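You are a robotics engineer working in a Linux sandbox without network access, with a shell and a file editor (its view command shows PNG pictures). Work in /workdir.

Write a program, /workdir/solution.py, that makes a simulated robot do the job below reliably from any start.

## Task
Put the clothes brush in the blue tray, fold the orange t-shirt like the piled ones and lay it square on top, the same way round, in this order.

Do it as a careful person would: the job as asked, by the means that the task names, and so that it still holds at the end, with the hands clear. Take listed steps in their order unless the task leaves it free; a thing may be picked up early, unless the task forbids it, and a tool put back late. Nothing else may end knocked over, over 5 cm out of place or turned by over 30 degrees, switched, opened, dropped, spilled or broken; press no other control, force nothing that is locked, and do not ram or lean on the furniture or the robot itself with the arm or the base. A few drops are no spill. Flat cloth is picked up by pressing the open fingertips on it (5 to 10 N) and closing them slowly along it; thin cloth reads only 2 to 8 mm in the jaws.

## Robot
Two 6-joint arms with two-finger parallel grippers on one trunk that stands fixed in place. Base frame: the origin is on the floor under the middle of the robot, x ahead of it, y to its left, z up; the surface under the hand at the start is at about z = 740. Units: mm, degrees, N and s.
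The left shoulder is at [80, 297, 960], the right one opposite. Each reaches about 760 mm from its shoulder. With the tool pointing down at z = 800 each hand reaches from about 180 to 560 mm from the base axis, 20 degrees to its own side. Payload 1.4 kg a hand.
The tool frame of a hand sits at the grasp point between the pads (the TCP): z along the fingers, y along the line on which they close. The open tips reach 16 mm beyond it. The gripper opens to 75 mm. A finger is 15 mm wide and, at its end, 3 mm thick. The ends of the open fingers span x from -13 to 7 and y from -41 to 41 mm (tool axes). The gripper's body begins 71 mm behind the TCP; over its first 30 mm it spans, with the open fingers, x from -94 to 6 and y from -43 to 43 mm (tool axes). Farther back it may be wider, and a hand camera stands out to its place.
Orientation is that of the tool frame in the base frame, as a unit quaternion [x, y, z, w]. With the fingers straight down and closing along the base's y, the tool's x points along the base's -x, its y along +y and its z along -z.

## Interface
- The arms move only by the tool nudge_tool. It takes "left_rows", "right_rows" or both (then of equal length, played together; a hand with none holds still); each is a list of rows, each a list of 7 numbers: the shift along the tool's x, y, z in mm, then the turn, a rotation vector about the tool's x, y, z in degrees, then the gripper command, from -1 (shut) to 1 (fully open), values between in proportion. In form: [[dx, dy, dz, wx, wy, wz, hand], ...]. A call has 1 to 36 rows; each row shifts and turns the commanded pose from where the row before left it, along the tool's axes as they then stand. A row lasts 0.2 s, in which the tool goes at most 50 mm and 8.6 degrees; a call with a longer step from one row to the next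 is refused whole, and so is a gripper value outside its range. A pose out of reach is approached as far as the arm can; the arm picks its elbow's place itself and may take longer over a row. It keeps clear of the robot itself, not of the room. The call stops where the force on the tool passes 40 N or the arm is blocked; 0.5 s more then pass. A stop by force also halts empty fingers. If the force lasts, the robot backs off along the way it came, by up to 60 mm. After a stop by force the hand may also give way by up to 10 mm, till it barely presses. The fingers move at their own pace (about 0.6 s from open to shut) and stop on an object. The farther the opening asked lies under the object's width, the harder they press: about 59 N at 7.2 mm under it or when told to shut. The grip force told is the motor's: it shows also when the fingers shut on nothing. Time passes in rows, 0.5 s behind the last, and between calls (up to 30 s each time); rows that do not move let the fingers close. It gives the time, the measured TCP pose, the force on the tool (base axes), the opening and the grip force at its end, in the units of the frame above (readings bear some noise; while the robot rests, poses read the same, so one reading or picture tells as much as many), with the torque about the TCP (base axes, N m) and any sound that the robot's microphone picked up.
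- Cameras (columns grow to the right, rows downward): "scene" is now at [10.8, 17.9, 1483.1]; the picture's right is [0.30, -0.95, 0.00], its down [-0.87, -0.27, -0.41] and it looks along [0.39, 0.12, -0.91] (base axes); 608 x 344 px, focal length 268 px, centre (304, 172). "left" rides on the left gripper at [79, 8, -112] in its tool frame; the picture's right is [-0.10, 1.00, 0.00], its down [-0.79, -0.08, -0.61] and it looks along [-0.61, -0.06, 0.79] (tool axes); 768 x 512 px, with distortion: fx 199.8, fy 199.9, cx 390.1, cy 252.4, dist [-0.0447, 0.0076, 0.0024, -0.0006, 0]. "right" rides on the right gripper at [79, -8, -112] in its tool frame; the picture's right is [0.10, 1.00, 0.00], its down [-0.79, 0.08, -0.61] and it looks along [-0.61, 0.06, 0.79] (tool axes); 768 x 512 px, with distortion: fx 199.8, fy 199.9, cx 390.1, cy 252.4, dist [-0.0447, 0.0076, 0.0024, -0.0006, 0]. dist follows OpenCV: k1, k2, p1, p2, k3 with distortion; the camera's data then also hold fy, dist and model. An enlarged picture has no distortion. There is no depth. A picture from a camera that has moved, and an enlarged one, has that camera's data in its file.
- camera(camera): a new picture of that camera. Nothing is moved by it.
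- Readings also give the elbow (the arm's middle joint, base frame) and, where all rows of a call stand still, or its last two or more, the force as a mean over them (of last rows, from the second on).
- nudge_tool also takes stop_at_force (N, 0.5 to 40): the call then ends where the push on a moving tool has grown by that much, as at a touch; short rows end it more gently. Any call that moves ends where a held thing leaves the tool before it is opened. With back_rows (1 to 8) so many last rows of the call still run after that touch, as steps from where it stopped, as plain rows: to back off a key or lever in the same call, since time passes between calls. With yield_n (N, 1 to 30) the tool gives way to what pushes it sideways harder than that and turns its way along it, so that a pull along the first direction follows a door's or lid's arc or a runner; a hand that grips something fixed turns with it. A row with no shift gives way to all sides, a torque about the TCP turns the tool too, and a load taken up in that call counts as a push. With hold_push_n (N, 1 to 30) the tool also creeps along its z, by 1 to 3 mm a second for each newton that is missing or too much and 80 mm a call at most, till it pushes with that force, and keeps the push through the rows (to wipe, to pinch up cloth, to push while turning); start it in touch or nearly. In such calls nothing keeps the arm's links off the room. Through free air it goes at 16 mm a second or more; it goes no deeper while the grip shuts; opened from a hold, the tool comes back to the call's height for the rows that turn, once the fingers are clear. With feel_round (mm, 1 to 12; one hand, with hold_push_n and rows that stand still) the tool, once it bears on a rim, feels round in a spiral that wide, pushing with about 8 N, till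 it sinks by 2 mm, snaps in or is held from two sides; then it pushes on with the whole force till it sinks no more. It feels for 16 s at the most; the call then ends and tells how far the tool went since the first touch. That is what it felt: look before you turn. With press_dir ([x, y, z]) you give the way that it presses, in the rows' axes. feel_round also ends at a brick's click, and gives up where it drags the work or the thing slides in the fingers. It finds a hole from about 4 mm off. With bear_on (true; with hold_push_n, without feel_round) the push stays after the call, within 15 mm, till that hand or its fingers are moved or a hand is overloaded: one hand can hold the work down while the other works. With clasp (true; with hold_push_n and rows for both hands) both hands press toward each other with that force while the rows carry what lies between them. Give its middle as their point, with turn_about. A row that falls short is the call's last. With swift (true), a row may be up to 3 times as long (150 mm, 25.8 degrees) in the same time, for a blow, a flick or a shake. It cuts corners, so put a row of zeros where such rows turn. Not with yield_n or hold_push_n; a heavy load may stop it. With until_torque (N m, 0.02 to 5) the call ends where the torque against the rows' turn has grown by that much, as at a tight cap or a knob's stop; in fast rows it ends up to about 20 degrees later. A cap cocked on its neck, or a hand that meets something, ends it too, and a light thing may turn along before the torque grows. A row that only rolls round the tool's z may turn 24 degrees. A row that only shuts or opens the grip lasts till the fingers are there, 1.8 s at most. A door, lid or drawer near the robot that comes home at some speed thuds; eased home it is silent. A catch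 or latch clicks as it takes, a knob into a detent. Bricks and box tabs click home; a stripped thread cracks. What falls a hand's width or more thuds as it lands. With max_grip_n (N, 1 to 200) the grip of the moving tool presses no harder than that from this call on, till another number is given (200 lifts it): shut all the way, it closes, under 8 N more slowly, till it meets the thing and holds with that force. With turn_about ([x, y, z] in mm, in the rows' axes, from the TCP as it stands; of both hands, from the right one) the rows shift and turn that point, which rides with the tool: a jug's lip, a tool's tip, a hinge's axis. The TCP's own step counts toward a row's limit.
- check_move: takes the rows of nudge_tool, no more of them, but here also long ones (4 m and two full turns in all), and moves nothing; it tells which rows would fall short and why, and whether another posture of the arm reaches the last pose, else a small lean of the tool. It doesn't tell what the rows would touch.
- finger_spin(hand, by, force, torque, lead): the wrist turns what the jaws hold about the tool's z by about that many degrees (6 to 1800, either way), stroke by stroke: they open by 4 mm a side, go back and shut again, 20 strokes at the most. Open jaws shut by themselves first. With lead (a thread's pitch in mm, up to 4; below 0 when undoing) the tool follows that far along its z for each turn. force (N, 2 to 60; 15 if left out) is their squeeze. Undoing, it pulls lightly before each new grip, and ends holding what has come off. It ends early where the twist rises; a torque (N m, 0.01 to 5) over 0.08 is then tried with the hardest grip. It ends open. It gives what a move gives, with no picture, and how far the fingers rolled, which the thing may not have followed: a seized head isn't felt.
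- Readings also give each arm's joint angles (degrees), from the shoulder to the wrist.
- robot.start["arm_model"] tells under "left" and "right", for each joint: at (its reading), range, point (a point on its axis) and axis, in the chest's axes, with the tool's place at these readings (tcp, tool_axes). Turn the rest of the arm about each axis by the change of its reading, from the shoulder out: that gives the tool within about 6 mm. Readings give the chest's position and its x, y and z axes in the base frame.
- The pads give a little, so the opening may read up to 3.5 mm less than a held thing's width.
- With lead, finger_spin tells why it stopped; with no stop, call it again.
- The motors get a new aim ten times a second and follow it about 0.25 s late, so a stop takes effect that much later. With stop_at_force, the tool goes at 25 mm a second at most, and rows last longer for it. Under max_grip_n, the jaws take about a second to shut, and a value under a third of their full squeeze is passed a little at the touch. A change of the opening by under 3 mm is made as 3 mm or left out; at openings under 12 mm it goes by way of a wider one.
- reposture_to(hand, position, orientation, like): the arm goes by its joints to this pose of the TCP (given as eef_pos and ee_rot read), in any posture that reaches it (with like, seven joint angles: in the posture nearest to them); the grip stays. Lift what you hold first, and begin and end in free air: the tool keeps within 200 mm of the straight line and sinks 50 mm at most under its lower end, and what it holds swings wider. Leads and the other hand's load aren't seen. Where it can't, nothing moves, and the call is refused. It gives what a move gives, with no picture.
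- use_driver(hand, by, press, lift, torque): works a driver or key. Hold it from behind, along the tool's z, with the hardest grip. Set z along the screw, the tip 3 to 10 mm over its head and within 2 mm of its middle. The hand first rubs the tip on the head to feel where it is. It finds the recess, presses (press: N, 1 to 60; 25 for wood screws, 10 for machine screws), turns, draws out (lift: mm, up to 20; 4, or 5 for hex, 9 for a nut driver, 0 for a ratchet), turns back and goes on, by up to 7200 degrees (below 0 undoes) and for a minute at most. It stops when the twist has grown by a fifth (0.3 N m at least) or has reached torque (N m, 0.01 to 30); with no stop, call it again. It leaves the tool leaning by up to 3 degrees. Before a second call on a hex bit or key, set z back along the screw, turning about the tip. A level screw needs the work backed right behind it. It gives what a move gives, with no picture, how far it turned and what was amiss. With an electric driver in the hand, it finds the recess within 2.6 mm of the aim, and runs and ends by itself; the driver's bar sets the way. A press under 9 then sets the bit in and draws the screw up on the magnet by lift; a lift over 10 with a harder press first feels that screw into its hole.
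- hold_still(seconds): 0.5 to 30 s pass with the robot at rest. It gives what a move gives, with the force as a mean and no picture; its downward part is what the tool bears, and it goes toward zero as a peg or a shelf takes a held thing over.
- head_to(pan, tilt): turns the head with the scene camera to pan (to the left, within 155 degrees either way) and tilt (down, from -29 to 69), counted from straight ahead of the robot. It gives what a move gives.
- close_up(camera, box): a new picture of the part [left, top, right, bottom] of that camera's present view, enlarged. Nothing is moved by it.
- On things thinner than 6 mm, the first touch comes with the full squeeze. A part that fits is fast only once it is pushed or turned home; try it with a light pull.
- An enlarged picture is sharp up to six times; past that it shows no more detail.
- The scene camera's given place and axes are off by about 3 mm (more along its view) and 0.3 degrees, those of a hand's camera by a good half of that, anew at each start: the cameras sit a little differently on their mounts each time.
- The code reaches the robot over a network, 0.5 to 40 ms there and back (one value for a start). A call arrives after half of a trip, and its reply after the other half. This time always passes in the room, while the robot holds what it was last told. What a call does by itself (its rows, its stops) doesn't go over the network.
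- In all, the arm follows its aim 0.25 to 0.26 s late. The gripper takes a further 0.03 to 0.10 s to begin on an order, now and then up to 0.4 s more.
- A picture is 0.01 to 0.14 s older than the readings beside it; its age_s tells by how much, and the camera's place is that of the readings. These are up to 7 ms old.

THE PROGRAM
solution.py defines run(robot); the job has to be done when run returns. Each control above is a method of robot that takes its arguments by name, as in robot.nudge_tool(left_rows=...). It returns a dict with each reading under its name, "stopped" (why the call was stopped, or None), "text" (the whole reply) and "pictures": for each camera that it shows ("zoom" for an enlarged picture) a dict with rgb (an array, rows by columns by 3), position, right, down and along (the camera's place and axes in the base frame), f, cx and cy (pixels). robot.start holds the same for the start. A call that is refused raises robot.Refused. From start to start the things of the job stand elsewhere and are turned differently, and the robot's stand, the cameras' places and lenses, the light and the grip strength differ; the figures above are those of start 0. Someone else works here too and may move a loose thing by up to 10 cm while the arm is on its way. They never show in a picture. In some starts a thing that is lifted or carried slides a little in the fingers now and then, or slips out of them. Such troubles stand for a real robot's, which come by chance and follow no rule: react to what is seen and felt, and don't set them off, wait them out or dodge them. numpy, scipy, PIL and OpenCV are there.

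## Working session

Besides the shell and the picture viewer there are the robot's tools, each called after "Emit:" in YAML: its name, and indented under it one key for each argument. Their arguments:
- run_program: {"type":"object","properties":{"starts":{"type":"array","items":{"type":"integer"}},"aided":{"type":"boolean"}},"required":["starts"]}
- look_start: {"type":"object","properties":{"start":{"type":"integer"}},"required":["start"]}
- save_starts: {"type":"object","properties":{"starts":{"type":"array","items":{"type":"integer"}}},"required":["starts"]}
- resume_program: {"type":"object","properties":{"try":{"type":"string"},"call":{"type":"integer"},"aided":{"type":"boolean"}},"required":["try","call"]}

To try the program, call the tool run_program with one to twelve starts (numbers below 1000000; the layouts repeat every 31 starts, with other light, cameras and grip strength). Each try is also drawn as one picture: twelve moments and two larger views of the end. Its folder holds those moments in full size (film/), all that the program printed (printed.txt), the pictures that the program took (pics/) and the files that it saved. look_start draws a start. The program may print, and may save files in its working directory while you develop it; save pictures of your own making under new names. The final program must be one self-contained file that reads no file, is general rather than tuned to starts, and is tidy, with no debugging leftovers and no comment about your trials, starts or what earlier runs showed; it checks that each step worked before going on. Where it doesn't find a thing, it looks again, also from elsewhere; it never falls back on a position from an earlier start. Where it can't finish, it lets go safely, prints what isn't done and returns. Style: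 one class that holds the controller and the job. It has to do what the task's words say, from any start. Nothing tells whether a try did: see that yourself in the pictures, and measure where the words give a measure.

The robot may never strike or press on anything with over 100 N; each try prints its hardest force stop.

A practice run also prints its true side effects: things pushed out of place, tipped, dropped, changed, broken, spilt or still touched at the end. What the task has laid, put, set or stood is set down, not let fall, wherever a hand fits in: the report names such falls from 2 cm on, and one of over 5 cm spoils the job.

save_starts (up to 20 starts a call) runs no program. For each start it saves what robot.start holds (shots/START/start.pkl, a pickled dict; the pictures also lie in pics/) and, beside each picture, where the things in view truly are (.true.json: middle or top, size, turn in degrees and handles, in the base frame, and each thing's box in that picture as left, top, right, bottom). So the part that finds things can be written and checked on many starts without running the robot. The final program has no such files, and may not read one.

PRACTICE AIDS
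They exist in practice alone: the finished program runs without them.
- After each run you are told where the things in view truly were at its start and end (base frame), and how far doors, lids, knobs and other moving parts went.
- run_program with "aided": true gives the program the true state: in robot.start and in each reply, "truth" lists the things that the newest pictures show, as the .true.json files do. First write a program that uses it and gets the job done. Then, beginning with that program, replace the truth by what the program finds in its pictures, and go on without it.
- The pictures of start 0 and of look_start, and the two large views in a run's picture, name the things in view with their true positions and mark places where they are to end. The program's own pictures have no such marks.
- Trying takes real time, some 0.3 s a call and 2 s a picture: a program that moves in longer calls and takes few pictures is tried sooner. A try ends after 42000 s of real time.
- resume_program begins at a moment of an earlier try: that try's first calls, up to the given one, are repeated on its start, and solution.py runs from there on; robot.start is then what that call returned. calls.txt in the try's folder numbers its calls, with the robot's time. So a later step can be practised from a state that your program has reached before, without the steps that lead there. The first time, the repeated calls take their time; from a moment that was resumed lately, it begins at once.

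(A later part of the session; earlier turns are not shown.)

View /workdir/dev/m0.png

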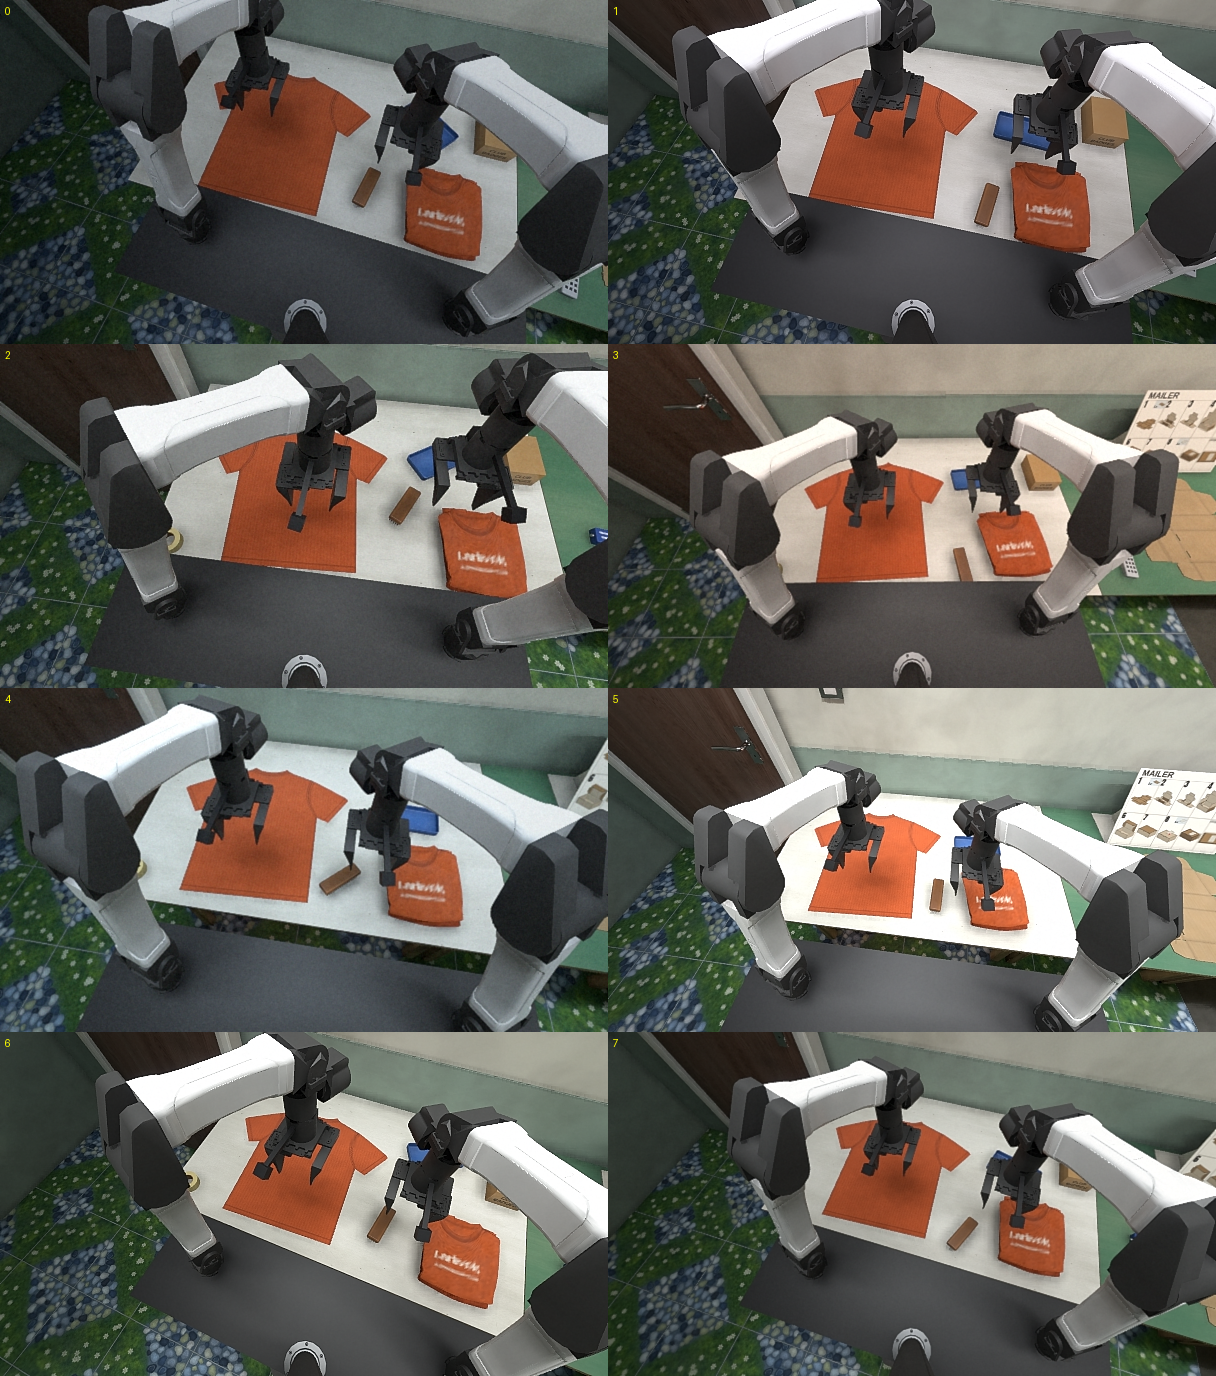

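```bash
cd /workdir; cat > dev/kin.py <<'E'
import numpy as np, pickle
from scipy.spatial.transform import Rotation as Rot
class Arm:
    def __init__(s, m, chest):
        idx=[0,1,3,4,5,6]
        s.q0=np.radians(np.array(m['at'])[idx]); s.rng=np.radians(np.array(m['range'])[idx])
        s.pt=np.array(m['point'])[idx]+chest; s.ax=np.array(m['axis'])[idx]; s.ax/=np.linalg.norm(s.ax,axis=1)[:,None]
        s.tcp=np.array(m['tcp'])+chest; s.R0=Rot.from_matrix(np.array(m['tool_axes']).T).as_matrix()
    def fk(s,q):
        R=np.eye(3); t=np.zeros(3); P=[];A=[]
        for i in range(6):
            P.append(R@s.pt[i]+t); A.append(R@s.ax[i])
            k=s.ax[i]; a=q[i]-s.q0[i]; K=np.array([[0,-k[2],k[1]],[k[2],0,-k[0]],[-k[1],k[0],0]])
            Ri=np.eye(3)+np.sin(a)*K+(1-np.cos(a))*K@K
            t=t+R@(s.pt[i]-Ri@s.pt[i]); R=R@Ri
        return R@s.tcp+t, R@s.R0, np.array(P), np.array(A)
    def ik(s,p,R,q=None,margin=2):
        q=(s.q0 if q is None else q).copy(); lo=s.rng[:,0]+np.radians(margin); hi=s.rng[:,1]-np.radians(margin)
        for it in range(60):
            pp,RR,P,A=s.fk(q)
            e=np.r_[p-pp,200*Rot.from_matrix(R@RR.T).as_rotvec()]
            if np.linalg.norm(e)<0.3: break
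            J=np.vstack([np.cross(A,pp-P).T,200*A.T])
            dq=np.linalg.solve(J.T@J+25*np.eye(6),J.T@e); dq*=min(1,0.4/np.abs(dq).max())
            q=np.clip(q+dq,lo,hi)
        return q,np.linalg.norm(e)
def tool(yaw=0,tilt=0,tdir=None):
    """yaw of the hand about the vertical; tilt: the fingers lean toward tdir (default yaw)"""
    R=Rot.from_euler('z',yaw,degrees=True).as_matrix()@np.diag([-1.,1,-1])
    d=np.radians(yaw if tdir is None else tdir)
    return Rot.from_rotvec(np.radians(tilt)*np.array([np.sin(d),-np.cos(d),0])).as_matrix()@R
def load(s=0):
    d=pickle.load(open(f'/workdir/shots/{s}/start.pkl','rb'))
    return {h:Arm(d['arm_model'][h],np.array(d['chest position'])) for h in ('left','right')}
if __name__=='__main__':
    A=load()
    a=A['left']
    print(np.linalg.norm(np.diff(np.vstack([a.pt,a.tcp]),axis=0),axis=1))
    for z in (755,850,1000,1100):
      for tilt in (-30,-15,0,15,30,40,50,60,75,90):
        ok=[x for x in range(100,900,10) if a.ik(np.array([x,300,z]),tool(0,tilt))[1]<1]
        print(z,tilt,ok[:1],ok[-1:])
E
python3 dev/kin.py
cat > solution.py <<'E'
import numpy as np, time, pickle, os
from scipy.spatial.transform import Rotation as Rot
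def run(robot):
    print(os.getcwd(), os.listdir('.'))
    t=time.time()
    def show(r):
        print(round(time.time()-t,1), r['clock'], r['stopped'], [(r[h+'_eef_pos'], r[h+'_ee_rot'], r[h+'_contact_force']) for h in ('left','right')], list(r.get('pictures',{})))
    z=[[0,0,0,0,0,0,1]]
    for i in range(3):
        r=robot.nudge_tool(left_rows=z,right_rows=z); show(r)
    print(r['text'])
    r=robot.nudge_tool(left_rows=[[0,25,-5,0,0,0,1]]*14,right_rows=[[0,-35,-5,0,0,0,1]]*14); show(r)
    for i in range(3):
        r=robot.nudge_tool(left_rows=z,right_rows=z); show(r)
    r=robot.head_to(pan=0,tilt=60); show(r)
    r=robot.camera(camera='scene'); print(r['text']); print(r.keys())
    r=robot.close_up(camera='scene',box=[100,60,400,260]); print(r['text']);p=r['pictures']['zoom']; print({k:(v.shape if k=='rgb' else v) for k,v in p.items()}, time.time()-t)
    r=robot.close_up(camera='scene',box=[340,140,480,260]); p=r['pictures']['zoom']; print({k:(v.shape if k=='rgb' else v) for k,v in p.items()}, time.time()-t)
    r=robot.close_up(camera='scene',box=[0,0,608,344]); p=r['pictures']['zoom']; print({k:(v.shape if k=='rgb' else v) for k,v in p.items()}, time.time()-t)
    r=robot.check_move(left_rows=[[-900,0,0,0,0,0,1]]); print(r)
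E
```

```text
[ 45.53306491 264.01304892 252.2195274   83.88718615  52.91512071
 138.13203828]
755 -30 [100] [410]
755 -15 [100] [480]
755 0 [130] [550]
755 15 [190] [610]
755 30 [260] [670]
755 40 [300] [710]
755 50 [330] [750]
755 60 [390] [780]
755 75 [530] [800]
755 90 [650] [810]
850 -30 [100] [360]
850 -15 [100] [450]
850 0 [100] [530]
850 15 [100] [590]
850 30 [130] [660]
850 40 [180] [700]
850 50 [290] [740]
850 60 [350] [780]
850 75 [410] [810]
850 90 [600] [830]
1000 -30 [] []
1000 -15 [] []
1000 0 [170] [400]
1000 15 [140] [520]
1000 30 [120] [600]
1000 40 [110] [650]
1000 50 [120] [700]
1000 60 [180] [740]
1000 75 [260] [790]
1000 90 [370] [830]
1100 -30 [] []
1100 -15 [] []
1100 0 [] []
1100 15 [] []
1100 30 [200] [510]
1100 40 [160] [580]
1100 50 [130] [630]
1100 60 [100] [680]
1100 75 [150] [750]
1100 90 [250] [800]
```

Emit:
run_program:
  starts: [0]

```text
start 0: the program ran to its end; ended at 8 s after 13 calls; force stops 0; side effects: none; picture: runs/004_start0/film.png
truly, at the start (base frame, mm): clothes brush middle [325.0, -70.0, 757.0], turned 168.0 degrees; tee tray top [603.0, -215.0, 744.0], turned -129.0 degrees; orange t-shirt middle [454.0, 240.0, 742.0], its own corners (two of the hem, then the upper outer ends) [[204.0, 45.0, 742.0], [185.0, 409.0, 743.0], [567.0, 521.0, 743.0], [595.0, -27.0, 743.0]], the middle of its top edge [678.0, 252.0, 742.0], 100% lying open; folded club shirt middle [323.0, -282.0, 771.0], turned -86.0 degrees; folded club shirt middle [324.0, -288.0, 750.0], turned -89.0 degrees; blue tray middle [603.0, -215.0, 751.0], turned -129.0 degrees; paper tape roll middle [224.0, 560.0, 752.0], turned -90.0 degrees
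truly, at the end (base frame, mm): clothes brush middle [325.0, -70.0, 757.0], turned 168.0 degrees; tee tray top [603.0, -215.0, 744.0], turned -129.0 degrees; orange t-shirt middle [454.0, 240.0, 742.0], its own corners (two of the hem, then the upper outer ends) [[204.0, 45.0, 742.0], [185.0, 409.0, 743.0], [567.0, 521.0, 743.0], [595.0, -27.0, 743.0]], the middle of its top edge [678.0, 252.0, 742.0], 100% lying open; folded club shirt middle [323.0, -282.0, 771.0], turned -86.0 degrees; paper tape roll middle [224.0, 560.0, 752.0], turned -90.0 degrees; folded club shirt middle [324.0, -288.0, 750.0], turned -89.0 degrees; remote middle [249.0, -620.0, 749.0], turned -10.0 degrees; preamp middle [389.0, -630.0, 751.0], turned -98.0 degrees; badge carton middle [614.0, -420.0, 770.0], turned -90.0 degrees; mailer left inner wall middle [306.0, -741.0, 741.0], turned to 0.0 degrees (shut 90.0, open 0.0); mailer left wall top middle [306.0, -775.0, 741.0], turned to 0.0 degrees (shut 90.0, open 0.0); mailer left outer wall middle [306.0, -810.0, 741.0], turned to -0.0 degrees (shut 90.0, open 0.0)
truly, parts that move: mailer left inner wall turns from 90 (shut) to 0 (open) degrees: 0 at the start, 0 to 0 on the way, 0 at the end; mailer left wall top turns from 90 (shut) to 0 (open) degrees: 0 at the start, 0 to 0 on the way, 0 at the end; mailer left outer wall turns from 90 (shut) to 0 (open) degrees: -0 at the start, -0 to -0 on the way, -0 at the end
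_elbow: [150.9, -240.0, 1208.8]
left joints allow a turn about the tool's z of: [130.0, -110.0]
right joints allow a turn about the tool's z of: [80.0, -160.0]
chest position: [-0.0, -0.1, 960.1]
chest axes: [[1.0, 0.0, 0.0], [0.0, 1.0, 0.0], [0.0, 0.0, 1.0]]
head pan, tilt: [17.5, 65.9]
3.0 4.7 None [([364.8, 496.7, 1002.3], [0.0, 1.0, 0.011, 0.003], [-4.7, -3.5, -1.0]), ([319.2, -453.8, 999.7], [0.0, 1.0, -0.002, 0.001], [-4.7, 1.9, -3.0])] []
3.4 5.5 None [([364.8, 496.7, 1002.4], [-0.001, 1.0, 0.011, 0.003], [-3.9, -2.6, -2.6]), ([319.5, -454.1, 999.7], [0.001, 1.0, -0.002, 0.002], [-2.3, 1.4, -1.3])] []
4.0 6.2 None [([364.8, 496.8, 1002.4], [-0.001, 1.0, 0.011, 0.003], [-2.9, -1.6, -2.4]), ([319.5, -454.1, 999.8], [0.001, 1.0, -0.002, 0.002], [-3.3, 2.3, -1.8])] []
4.5 6.9 None [([364.8, 496.8, 1002.4], [-0.001, 1.0, 0.011, 0.003], [-3.9, -2.1, -2.3]), ([319.5, -454.1, 999.8], [0.001, 1.0, -0.002, 0.003], [-2.9, 1.9, -0.7])] []
5.1 8.1 None [([364.8, 496.8, 1002.4], [-0.001, 1.0, 0.011, 0.003], [-3.6, -2.1, -2.3]), ([319.6, -454.1, 999.8], [0.001, 1.0, -0.002, 0.003], [-2.2, 1.8, -2.2])] []
taken
dict_keys(['stopped', 'text', 'taken', 'pictures'])
1.72 times; it has an f, cx and cy of its own
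{'position': array([ 2.0700e+01, -1.0000e-01,  1.4897e+03]), 'right': array([-0.0014, -1.    ,  0.    ]), 'down': array([-0.8655,  0.0012, -0.5009]), 'along': array([ 5.009e-01, -7.000e-04, -8.655e-01]), 'f': 461.3, 'cx': 396.9, 'cy': 192.6, 'age_s': 0.025, 'rgb': (344, 608, 3)} 5.959874153137207
{'position': array([ 2.0700e+01, -1.0000e-01,  1.4897e+03]), 'right': array([-0.0014, -1.    ,  0.    ]), 'down': array([-0.8655,  0.0012, -0.5009]), 'along': array([ 5.009e-01, -7.000e-04, -8.655e-01]), 'f': 768.9, 'cx': 0.1, 'cy': 91.7, 'age_s': 0.045, 'rgb': (344, 608, 3)} 6.2860095500946045
{'position': array([ 2.0700e+01, -1.0000e-01,  1.4897e+03]), 'right': array([-0.0014, -1.    ,  0.    ]), 'down': array([-0.8655,  0.0012, -0.5009]), 'along': array([ 5.009e-01, -7.000e-04, -8.655e-01]), 'f': 268.2, 'cx': 304.0, 'cy': 172.0, 'age_s': 0.032, 'rgb': (344, 608, 3)} 6.826618671417236
{'stopped': None, 'text': 'left hand would fall short: row 1 (row 1: joint 4 at its end (1 is at the shoulder); short by 895.0 mm and 0.0 degrees; no clear posture reaches the last pose from here)', 'left hand would fall short': 'row 1 (row 1: joint 4 at its end (1 is at the shoulder); short by 895.0 mm and 0.0 degrees; no clear posture reaches the last pose from here)', 'pictures': {}}
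```

```bash
cd /workdir; ls runs/004_start0 runs/004_start0/*/; cat runs/004_start0/printed.txt | head -40; cat runs/004_start0/calls.txt
```

```text
runs/004_start0:
calls.txt
film
film.png
pics
printed.txt
solution.py

runs/004_start0/film/:
00_0s.png
01_0s.png
02_5s.png
03_5s.png
04_5s.png
05_5s.png
06_8s.png
07_8s.png
08_8s.png
09_8s.png
10_8s.png
11_8s.png

runs/004_start0/pics/:
000_left.json
000_left.png
000_right.json
000_right.png
000_scene.json
000_scene.png
010_scene.json
010_scene.png
011_zoom.json
011_zoom.png
012_zoom.json
012_zoom.png
013_zoom.json
013_zoom.png
/workdir/runs/004_start0 ['.link', 'solution.py', 'printed.txt', 'pics']
0.5 0.8 None [([365.0, 251.7, 952.4], [0.001, 1.0, 0.003, 0.002], [0.1, 0.0, -0.2]), ([317.6, -100.4, 952.6], [-0.003, 1.0, 0.005, 0.001], [1.1, -0.8, -0.3])] []
0.9 1.5 None [([365.0, 251.7, 952.4], [0.001, 1.0, 0.003, 0.002], [-0.1, 0.5, 0.6]), ([317.6, -100.4, 952.6], [-0.003, 1.0, 0.005, 0.001], [-0.2, 0.3, 0.1])] []
1.4 2.2 None [([365.0, 251.7, 952.3], [0.001, 1.0, 0.003, 0.002], [-0.4, 0.7, 0.2]), ([317.6, -100.4, 952.6], [-0.003, 1.0, 0.005, 0.001], [0.2, 0.1, -0.5])] []
clock: 2.2
left_eef_pos: [365.0, 251.7, 952.3]
left_ee_rot: [0.001, 1.0, 0.003, 0.002]
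left_contact_force: [-0.4, 0.7, 0.2]
left_mean force: [0.36, 0.39, -0.18]
left_ft_torque: [0.04, 0.04, -0.01]
left_grip_width: 74.9
left_gripper_force: 0.1
left_joint angles: [8.1, 17.6, 0.0, 90.4, 71.8, 90.4, 8.0]
left_elbow: [159.1, 286.1, 1211.8]
right_eef_pos: [317.6, -100.4, 952.6]
right_ee_rot: [-0.003, 1.0, 0.005, 0.001]
right_contact_force: [0.2, 0.1, -0.5]
right_mean force: [0.13, 0.1, -0.25]
right_ft_torque: [-0.01, -0.02, 0.0]
right_grip_width: 74.9
right_gripper_force: 0.0
right_joint angles: [33.3, 19.6, 0.0, 87.7, 72.3, 89.5, 33.0]
right_elbow: [150.9, -240.0, 1208.8]
left joints allow a turn about the tool's z of: [130.0, -110.0]
right joints allow a turn about the tool's z of: [80.0, -160.0]
chest position: [-0.0, -0.1, 960.1]
chest axes: [[1.0, 0.0, 0.0], [0.0, 1.0, 0.0], [0.0, 0.0, 1.0]]
head pan, tilt: [17.5, 65.9]
3.0 4.7 None [([364.8, 496.7, 1002.3], [0.0, 1.0, 0.011, 0.003], [-4.7, -3.5, -1.0]), ([319.2, -453.8, 999.7], [0.0, 1.0, -0.002, 0.001], [-4.7, 1.9, -3.0])] []
3.4 5.5 None [([364.8, 496.7, 1002.4], [-0.001, 1.0, 0.011, 0.003], [-3.9, -2.6, -2.6]), ([319.5, -454.1, 999.7], [0.001, 1.0, -0.002, 0.002], [-2.3, 1.4, -1.3])] []
4.0 6.2 None [([364.8, 496.8, 1002.4], [-0.001, 1.0, 0.011, 0.003], [-2.9, -1.6, -2.4]), ([319.5, -454.1, 999.8], [0.001, 1.0, -0.002, 0.002], [-3.3, 2.3, -1.8])] []
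4.5 6.9 None [([364.8, 496.8, 1002.4], [-0.001, 1.0, 0.011, 0.003], [-3.9, -2.1, -2.3]), ([319.5, -454.1, 999.8], [0.001, 1.0, -0.002, 0.003], [-2.9, 1.9, -0.7])] []
5.1 8.1 None [([364.8, 496.8, 1002.4], [-0.001, 1.0, 0.011, 0.003], [-3.6, -2.1, -2.3]), ([319.6, -454.1, 999.8], [0.001, 1.0, -0.002, 0.003], [-2.2, 1.8, -2.2])] []
taken
dict_keys(['stopped', 'text', 'taken', 'pictures'])
1.72 times; it has an f, cx and cy of its own
{'position': array([ 2.0700e+01, -1.0000e-01,  1.4897e+03]), 'right': array([-0.0014, -1.    ,  0.    ]), 'down': array([-0.8655,  0.0012, -0.5009]), 'along': array([ 5.009e-01, -7.000e-04, -8.655e-01]), 'f': 461.3, 'cx': 396.9, 'cy': 192.6, 'age_s': 0.025, 'rgb': (344, 608, 3)} 5.959874153137207
{'position': array([ 2.0700e+01, -1.0000e-01,  1.4897e+03]), 'right': array([-0.0014, -1.    ,  0.    ]), 'down': array([-0.8655,  0.0012, -0.5009]), 'along': array([ 5.009e-01, -7.000e-04, -8.655e-01]), 'f': 768.9, 'cx': 0.1, 'cy': 91.7, 'age_s': 0.045, 'rgb': (344, 608, 3)} 6.2860095500946045
{'position': array([ 2.0700e+01, -1.0000e-01,  1.4897e+03]), 'right': array([-0.0014, -1.    ,  0.    ]), 'down': array([-0.8655,  0.0012, -0.5009]), 'along': array([ 5.009e-01, -7.000e-04, -8.655e-01]), 'f': 268.2, 'cx': 304.0, 'cy': 172.0, 'age_s': 0.032, 'rgb': (344, 608, 3)} 6.826618671417236
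{'stopped': None, 'text': 'left hand would fall short: row 1 (row 1: joint 4 at its end (1 is at the shoulder); short by 895.0 mm and 0.0 degrees; no clear posture reaches the last pose from here)', 'left hand would fall short': 'row 1 (row 1: joint 4 at its end (1 is at the shoulder); short by 895.0 mm and 0.0 degrees; no clear posture reaches the last pose from here)', 'pictures': {}}
1 0.8 s nudge_tool
2 1.5 s nudge_tool
3 2.2 s nudge_tool
4 4.7 s nudge_tool
5 5.5 s nudge_tool
6 6.2 s nudge_tool
7 6.9 s nudge_tool
8 8.1 s head_to
9 8.1 s camera
10 8.2 s close_up
11 8.2 s close_up
12 8.2 s close_up
13 8.2 s check_move
```

View /workdir/runs/004_start0/film.png

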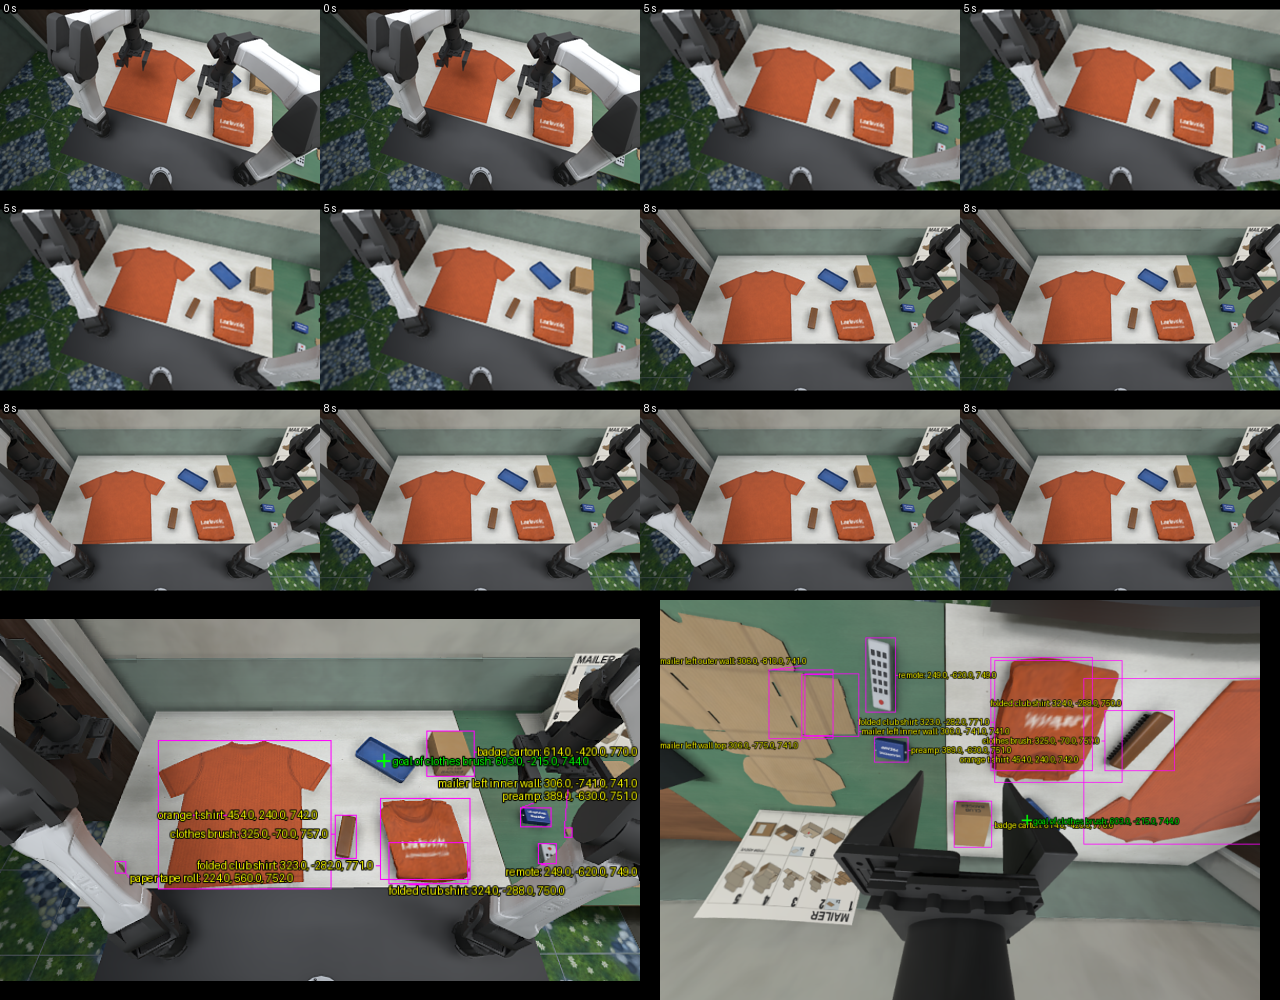

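```bash
cd /workdir; cat > dev/vis.py <<'E'
import numpy as np, cv2, json, sys
def loadpic(path):
    p=json.load(open(path[:-4]+'.json')); p={k:(np.array(v) if isinstance(v,list) else v) for k,v in p.items()}
    p['rgb']=cv2.imread(path)[:,:,::-1].copy(); return p
def project(p,P):
    d=np.asarray(P,float)-p['position']; z=d@p['along']; x=d@p['right']/z; y=d@p['down']/z
    if 'dist' in p:
        k1,k2,p1,p2,k3=p['dist']; r=x*x+y*y; g=1+k1*r+k2*r*r+k3*r**3
        x,y=x*g+2*p1*x*y+p2*(r+2*x*x), y*g+p1*(r+2*y*y)+2*p2*x*y
    return np.stack([p['cx']+p['f']*x,p['cy']+p.get('fy',p['f'])*y],-1)
def topdown(p,x0=100,x1=900,y0=-600,y1=700,z=742,s=1.0,grid=True):
    xs=np.arange(x1,x0,-1/s); ys=np.arange(y1,y0,-1/s)
    X,Y=np.meshgrid(xs,ys,indexing='ij'); uv=project(p,np.stack([X,Y,np.full_like(X,z)],-1)).astype(np.float32)-0.5
    im=cv2.remap(p['rgb'],uv[...,0],uv[...,1],cv2.INTER_CUBIC)
    if grid:
        ov=im.copy()
        for x in range(int(np.ceil(x0/50))*50,int(x1),50):
            r=int((x1-x)*s); cv2.line(ov,(0,r),(im.shape[1],r),(0,160,255),1)
            if x%100==0: cv2.putText(im,str(x),(2,r-2),0,0.4,(255,255,0),1);cv2.putText(ov,str(x),(2,r-2),0,0.4,(255,255,0),1)
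        for y in range(int(np.ceil(y0/50))*50,int(y1),50):
            c=int((y1-y)*s); cv2.line(ov,(c,0),(c,im.shape[0]),(0,160,255),1)
            if y%100==0: cv2.putText(im,str(y),(c+2,12),0,0.4,(255,255,0),1);cv2.putText(ov,str(y),(c+2,12),0,0.4,(255,255,0),1)
        im=cv2.addWeighted(im,0.75,ov,0.25,0)
    return im
def save(n,im): cv2.imwrite(n,im[:,:,::-1])
if __name__=='__main__':
    save('/workdir/dev/t.png',topdown(loadpic(sys.argv[1]),*[float(a) for a in sys.argv[2:]]))
E
python3 dev/vis.py runs/004_start0/pics/010_scene.png; python3 -c "
import cv2,numpy as np
a=[cv2.imread(f'runs/004_start0/pics/{n}_zoom.png') for n in ('011','012')]
cv2.imwrite('dev/u.png',cv2.resize(np.vstack(a),None,fx=1.5,fy=1.5,interpolation=cv2.INTER_CUBIC))"
```

```text
(no output)
```

View /workdir/dev/t.png

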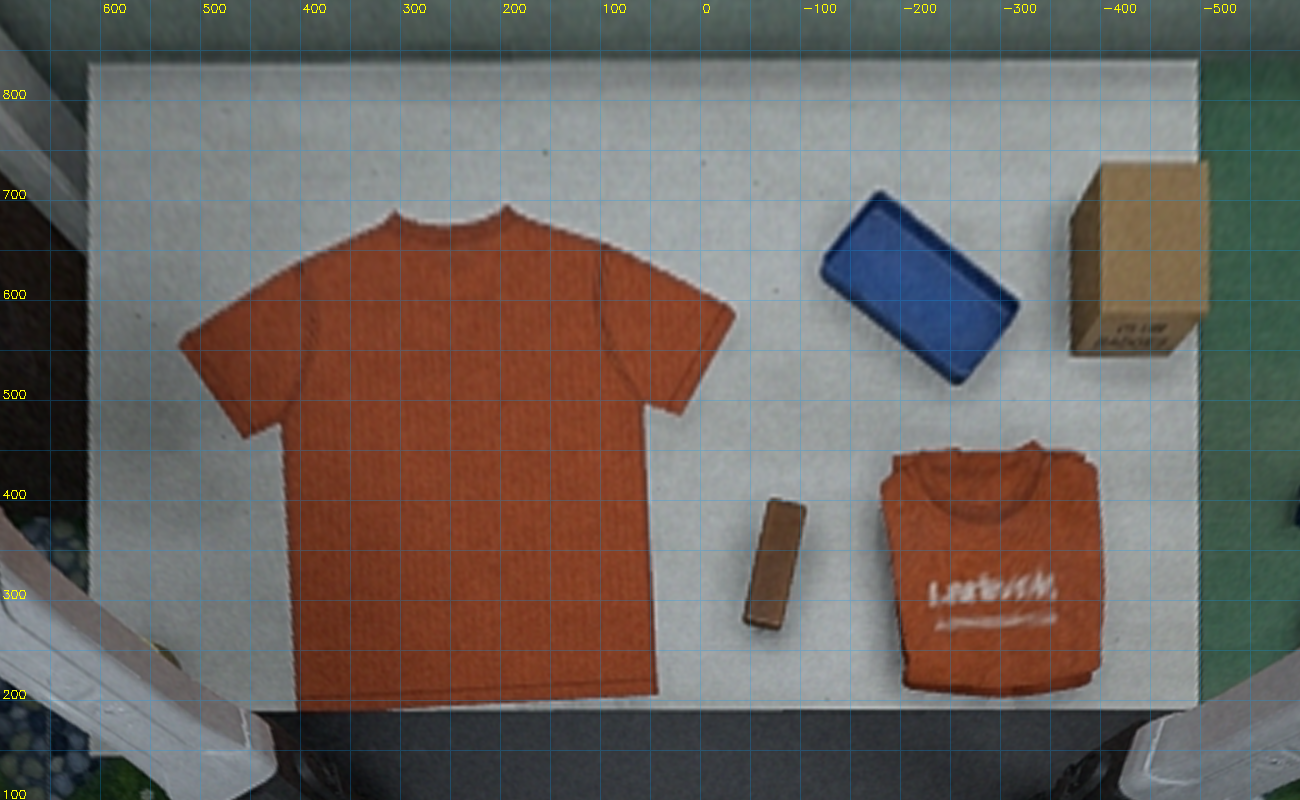

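View /workdir/dev/u.png

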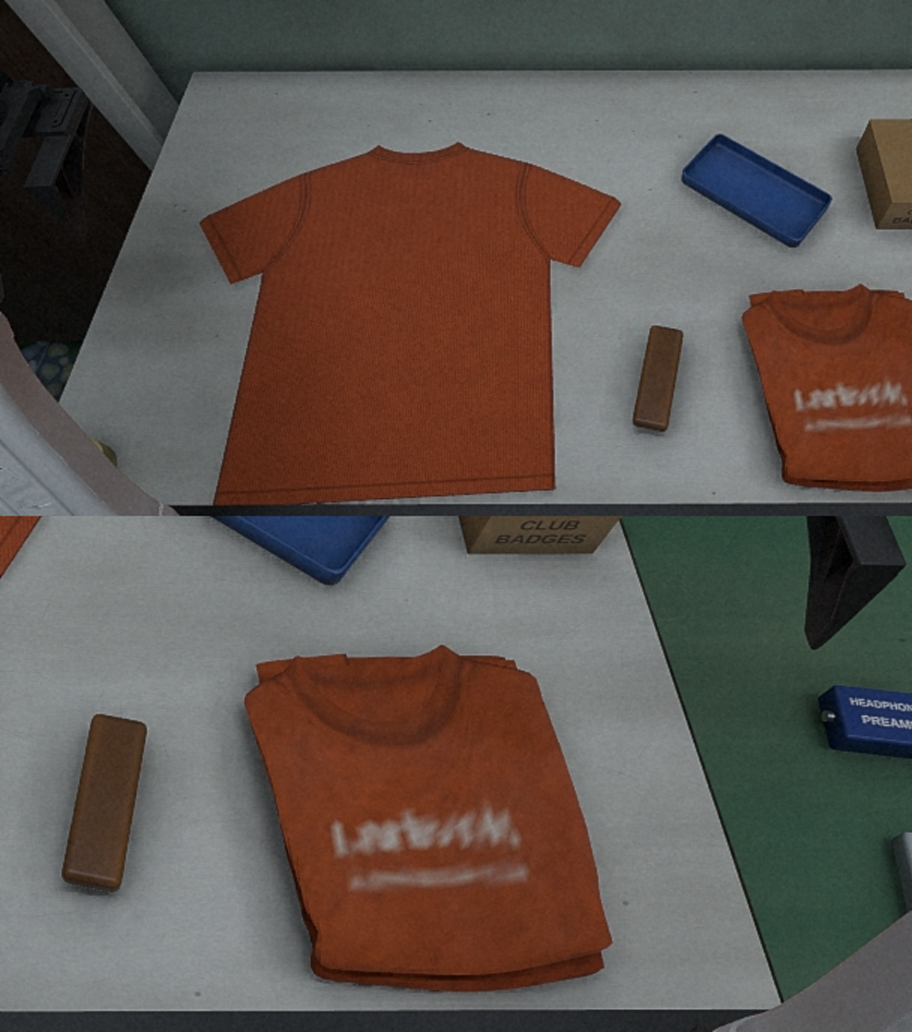

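```bash
cd /workdir; cat > dev/lib.py <<'E'
import numpy as np, time, sys, pickle, cv2
from scipy.spatial.transform import Rotation as Rot, Slerp
from kin import Arm, tool, load
import vis
H=('left','right')
BASE={'left':np.array([60.,300]),'right':np.array([60.,-300])}
class C:
    def __init__(s,robot):
        s.r=robot; s.arm=load(0); s.last=robot.start; s.t0=time.time(); s.n=0
        if 'left_eef_pos' not in s.last: s.last=robot.hold_still(seconds=0.5)
        s.cmd={h:s.pose(h) for h in H}; s.g={h:float(np.clip(s.last[h+'_grip_width']/37.5-1,-1,1)) for h in H}
        for h in H:
            if s.last[h+'_gripper_force']>5: s.g[h]=-1
    def pose(s,h): return np.array(s.last[h+'_eef_pos'],float),Rot.from_quat(s.last[h+'_ee_rot']).as_matrix()
    def log(s,tag,hs=H):
        r=s.last
        print(f"[{r['clock']:.1f}s/{time.time()-s.t0:.0f}] {tag} stop={r['stopped']}")
        for h in hs:
            p,R=s.pose(h); print('    ',h,p,'err',np.round(p-s.cmd[h][0],1),np.round(Rot.from_matrix(R@s.cmd[h][1].T).as_rotvec(degrees=True),1),'F',r[h+'_contact_force'],'w',r[h+'_grip_width'],r[h+'_gripper_force'])
        for l in r['text'].split('\n'):
            k=l.split(':')[0]
            if not any(x in k for x in ('clock','_eef','_ee_rot','_force','_torque','_grip','_joint','_elbow','joints allow','chest','head pan','_mean','truth')): print('      !',l)
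    def play(s,paths,tag='',**kw):
        """paths: hand -> list of (p,R,g)"""
        n=max(len(v) for v in paths.values())
        rows={}
        for h,v in paths.items():
            v=list(v)+[v[-1]]*(n-len(v)); p0,R0=s.cmd[h]; rr=[]
            for p,R,g in v:
                rr.append([float(x) for x in np.r_[R0.T@(p-p0),Rot.from_matrix(R0.T@R).as_rotvec(degrees=True),g]]); p0,R0=p,R
            rows[h]=rr; s.cmd[h]=(np.array(p0),R0); s.g[h]=g
        for i in range(0,n,36):
            s.last=s.r.nudge_tool(**{h+'_rows':rows[h][i:i+36] for h in rows},**kw)
            s.log(tag,list(paths))
            if s.last['stopped']: break
        return s.last
    def go(s,step=35,turn=7,tag='go',kw={},**t):
        """t: hand=(p,R[,g]) or list of such"""
        t={h:(v if isinstance(v,list) else [v]) for h,v in t.items()}
        paths={h:[] for h in t}; cur={h:s.cmd[h]+(s.g[h],) for h in t}
        for k in range(len(next(iter(t.values())))):
            tg={}
            for h in t:
                w=t[h][k]; tg[h]=(cur[h][0] if w[0] is None else np.array(w[0],float),cur[h][1] if w[1] is None else w[1],w[2] if len(w)>2 else cur[h][2])
            n=max(1,max(int(np.ceil(max(np.linalg.norm(tg[h][0]-cur[h][0])/step,np.degrees(Rot.from_matrix(cur[h][1].T@tg[h][1]).magnitude())/turn))) for h in t))
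            for h in t:
                rv=Rot.from_matrix(cur[h][1].T@tg[h][1]).as_rotvec()
                for i in range(1,n+1):
                    a=i/n; paths[h].append((cur[h][0]*(1-a)+tg[h][0]*a,cur[h][1]@Rot.from_rotvec(rv*a).as_matrix(),tg[h][2]))
            cur=tg
        return s.play(paths,tag,**kw)
    def park(s,hs=H):
        P={'left':([300,560,960],tool(35,10),1),'right':([300,-560,960],tool(-35,10),1)}
        s.go(step=45,turn=8,tag='park',**{h:P[h] for h in hs})
    def snap(s,name,box=(100,40,480,260),cam='scene',td=False):
        p=s.r.close_up(camera=cam,box=list(box))['pictures']['zoom'] if box else s.r.camera(camera=cam)['pictures'][cam]
        s.n+=1
        vis.save(f'x{s.n:02d}_{name}.png',vis.topdown(p,x0=150,x1=850,y0=-500,y1=620,s=0.7) if td else p['rgb'])
        return p
    def zoomat(s,name,P,r=40):
        if not hasattr(s,'scene'): s.scene=s.r.camera(camera='scene')['pictures']['scene']
        u,v=vis.project(s.scene,P); return s.snap(name,(max(0,u-r*1.76),max(0,v-r),min(608,u+r*1.76),min(344,v+r)))
def opening(mm): return mm/37.5-1
E
cat > dev/mont.py <<'E'
import sys,glob,cv2,numpy as np
d=sys.argv[1]; cols=int(sys.argv[2]) if len(sys.argv)>2 else 3; w=int(sys.argv[3]) if len(sys.argv)>3 else 500
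pat=sys.argv[4] if len(sys.argv)>4 else 'x*.png'
if d=='last': d=sorted(glob.glob('/workdir/runs/*'))[-1]
fs=sorted(glob.glob(d+'/'+pat)); ims=[]
for f in fs:
    im=cv2.imread(f); im=cv2.resize(im,(w,int(im.shape[0]*w/im.shape[1])),interpolation=cv2.INTER_AREA); cv2.putText(im,f.split('/')[-1][:-4],(4,im.shape[0]-6),0,0.5,(0,255,255),1); ims.append(im)
rows=[]
for i in range(0,len(ims),cols):
    r=ims[i:i+cols]; h=max(a.shape[0] for a in r); r=[np.pad(a,((0,h-a.shape[0]),(0,0),(0,0))) for a in r]+[np.zeros((h,w,3),np.uint8)]*(cols-len(r)); rows.append(np.hstack(r))
cv2.imwrite('/workdir/dev/t.png',np.vstack(rows)); print(d,len(fs))
E
cat > solution.py <<'E'
import sys; sys.path.insert(0,'/workdir/dev')
from lib import *
def run(robot):
    c=C(robot); c.park(); c.last=robot.head_to(pan=0,tilt=60)
    h='left'; R=tool(0,20); P=np.array([530,470,742.])
    c.go(left=(P+[0,0,80],R,opening(40)),right=([420,100,880],tool(60,20),1))
    c.go(left=(P+[0,0,35],R))
    c.snap('above',None,'left')
    for i in range(7):
        c.go(left=(P+[0,0,25-i*4],R),tag='down')
    c.zoomat('touch',P); c.snap('touch',None,'left')
    p,R=c.cmd[h]
    c.play({h:[(p,R,g) for g in np.linspace(opening(40),-1,10)]+[(p,R,-1)]*2},'close')
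    c.zoomat('closed',P); c.snap('closed',None,'left')
    c.go(left=(P+[0,-10,60],R),step=15,tag='lift')
    c.zoomat('lift',P,60); c.snap('lift',None,'left')
    c.go(left=[(P+[0,-60,110],R),(P+[0,-130,120],R)],step=20,tag='lift')
    c.snap('lift',None,'right'); c.snap('mid')
    c.go(left=[(P+[0,-200,90],R),(P+[0,-240,30],R)],step=20,tag='lift')
    c.snap('lift',None,'right'); c.snap('mid')
    c.play({h:[c.cmd[h]+(opening(30),)]*3},'open')
    c.go(left=(P+[0,-240,120],R)); c.park()
    c.snap('end',td=True)
E
```

```text
(no output)
```

Emit:
run_program:
  starts: [0]
  aided: true

```text
start 0: the program ran to its end; ended at 31 s after 31 calls; force stops 0; side effects: none; picture: runs/005_start0/film.png
truly, at the start (base frame, mm): clothes brush middle [325.0, -70.0, 757.0], turned 168.0 degrees; tee tray top [603.0, -215.0, 744.0], turned -129.0 degrees; orange t-shirt middle [454.0, 240.0, 742.0], its own corners (two of the hem, then the upper outer ends) [[204.0, 45.0, 742.0], [185.0, 409.0, 743.0], [567.0, 521.0, 743.0], [595.0, -27.0, 743.0]], the middle of its top edge [678.0, 252.0, 742.0], 100% lying open; folded club shirt middle [323.0, -282.0, 771.0], turned -86.0 degrees; folded club shirt middle [324.0, -288.0, 750.0], turned -89.0 degrees; blue tray middle [603.0, -215.0, 751.0], turned -129.0 degrees; paper tape roll middle [224.0, 560.0, 752.0], turned -90.0 degrees
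truly, at the end (base frame, mm): clothes brush middle [325.0, -70.0, 757.0], turned 168.0 degrees; tee tray top [603.0, -215.0, 744.0], turned -129.0 degrees; orange t-shirt middle [453.0, 216.0, 745.0], its own corners (two of the hem, then the upper outer ends) [[207.0, 48.0, 742.0], [190.0, 342.0, 747.0], [533.0, 251.0, 756.0], [597.0, -22.0, 742.0]], the middle of its top edge [675.0, 259.0, 742.0], 80% lying open; paper tape roll middle [224.0, 560.0, 752.0], turned -90.0 degrees; remote middle [249.0, -620.0, 749.0], turned -10.0 degrees; preamp middle [389.0, -630.0, 751.0], turned -98.0 degrees; mailer left inner wall middle [306.0, -741.0, 741.0], turned to 0.0 degrees (shut 90.0, open 0.0); mailer left wall top middle [306.0, -775.0, 741.0], turned to 0.0 degrees (shut 90.0, open 0.0); folded club shirt middle [323.0, -282.0, 771.0], turned -86.0 degrees; mailer left outer wall middle [306.0, -810.0, 741.0], turned to -0.0 degrees (shut 90.0, open 0.0); folded club shirt middle [324.0, -288.0, 750.0], turned -89.0 degrees; mailer left front ear middle [217.0, -819.0, 741.0], turned to -0.0 degrees (shut 90.0, open 0.0); mailer left back ear middle [395.0, -819.0, 741.0], turned to 0.0 degrees (shut 90.0, open 0.0); badge carton middle [614.0, -420.0, 770.0], turned -90.0 degrees; mailer left lid wing middle [486.0, -830.0, 741.0], turned to 0.0 degrees (shut 90.0, open 0.0); mailer middle [306.0, -940.0, 741.0], turned -90.0 degrees
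truly, parts that move: mailer left inner wall turns from 90 (shut) to 0 (open) degrees: 0 at the start, 0 to 0 on the way, 0 at the end; mailer left lid wing turns from 90 (shut) to 0 (open) degrees: 0 at the start, 0 to 0 on the way, 0 at the end; mailer left wall top turns from 90 (shut) to 0 (open) degrees: 0 at the start, 0 to 0 on the way, 0 at the end; mailer left outer wall turns from 90 (shut) to 0 (open) degrees: -0 at the start, -0 to -0 on the way, -0 at the end; mailer left front ear turns from 90 (shut) to 0 (open) degrees: -0 at the start, -0 to -0 on the way, -0 at the end; mailer left back ear turns from 90 (shut) to 0 (open) degrees: 0 at the start, 0 to 0 on the way, 0 at the end; mailer front wall turns from 90 (shut) to 0 (open) degrees: 0 at the start, 0 to 0 on the way, 0 at the end
[2.8s/2] park stop=None
     left [298.  557.8 960.9] err [-2.  -2.2  0.9] [0.4 0.2 0.2] F [-0.5, -0.2, -0.6] w 74.9 0.1
     right [ 300.7 -558.4  962.1] err [0.7 1.6 2.1] [-0.5  0.1 -0.2] F [-2.8, 4.3, -2.0] w 74.9 0.0
[8.8s/5] go stop=None
     left [526.3 470.9 823.8] err [-3.7  0.9  1.8] [0.1 0.2 0.8] F [-4.5, -1.6, 0.0] w 39.9 0.1
     right [422.6 102.1 885.6] err [2.6 2.1 5.6] [ 0.3 -0.4 -0.7] F [-7.4, -6.8, -2.2] w 74.9 0.1
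[9.7s/6] go stop=None
     left [530.5 472.3 785.2] err [0.5 2.3 8.2] [ 0.4 -0.6  0.9] F [-0.2, 0.2, 0.7] w 39.9 0.0
[10.5s/7] down stop=None
     left [529.8 472.1 774. ] err [-0.2  2.1  7. ] [ 0.3 -0.3  0.8] F [-1.1, -0.2, 1.9] w 39.9 0.1
[11.2s/7] down stop=None
     left [531.4 472.4 771. ] err [1.4 2.4 8. ] [ 0.3 -0.6  0.8] F [-2.7, -0.1, 1.4] w 39.9 0.0
[11.9s/9] down stop=None
     left [532.  472.7 767.8] err [2.  2.7 8.8] [ 0.3 -0.7  0.8] F [-0.2, -0.8, 1.8] w 39.9 0.1
[12.7s/11] down stop=None
     left [531.6 472.8 764.4] err [1.6 2.8 9.4] [ 0.3 -0.7  0.8] F [0.9, -0.3, 1.1] w 39.9 0.1
[13.4s/16] down stop=None
     left [532.6 472.7 762.2] err [ 2.6  2.7 11.2] [ 0.4 -0.7  0.8] F [0.0, 0.0, 2.8] w 39.9 0.0
[14.1s/21] down stop=None
     left [533.  473.  761.7] err [ 3.   3.  14.7] [ 0.4 -0.9  0.8] F [-5.6, -1.3, 3.8] w 39.9 0.0
[14.8s/27] down stop=None
     left [533.8 473.3 761.2] err [ 3.8  3.3 18.2] [ 0.6 -1.1  0.7] F [-3.2, 0.1, 5.6] w 39.9 0.1
[18.9s/57] close stop=None
     left [537.3 474.8 761.3] err [ 7.3  4.8 18.3] [ 0.9 -1.8  0.7] F [-1.8, -0.7, 4.9] w 1.8 58.8
[20.3s/68] lift stop=None
     left [524.2 462.9 791.1] err [ -5.8   2.9 -10.9] [-0.2  1.2  0.2] F [0.9, 0.6, -2.3] w 1.8 59.1
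[22.4s/83] lift stop=None
     left [529.9 343.4 855.9] err [-0.1  3.4 -6.1] [-0.3  0.7 -0.2] F [1.8, 1.5, 0.0] w 1.8 58.7
[24.7s/101] lift stop=None
     left [534.  229.7 779.4] err [ 4.  -0.3  7.4] [-0.3 -0.3 -0.1] F [0.6, 0.9, 0.7] w 1.8 58.5
[26.1s/112] open stop=None
     left [534.3 229.2 779.2] err [ 4.3 -0.8  7.2] [-0.3 -0.4 -0.2] F [0.8, -0.1, 1.7] w 29.7 0.0
[27.2s/121] go stop=None
     left [527.2 228.9 853. ] err [-2.8 -1.1 -9. ] [-0.1  1.  -0.2] F [-0.9, 1.1, -1.3] w 29.7 0.0
[30.9s/126] park stop=None
     left [301.3 559.3 960. ] err [ 1.3 -0.7  0. ] [0.4 0.1 0.3] F [-1.4, -2.5, -1.2] w 74.5 0.0
     right [ 300.6 -558.1  961.3] err [0.6 1.9 1.3] [-0.2 -0.9 -0.1] F [-3.5, 4.2, -1.8] w 74.9 0.1
```

```bash
cd /workdir; python3 dev/mont.py last 3 540
```

```text
/workdir/runs/005_start0 12
```

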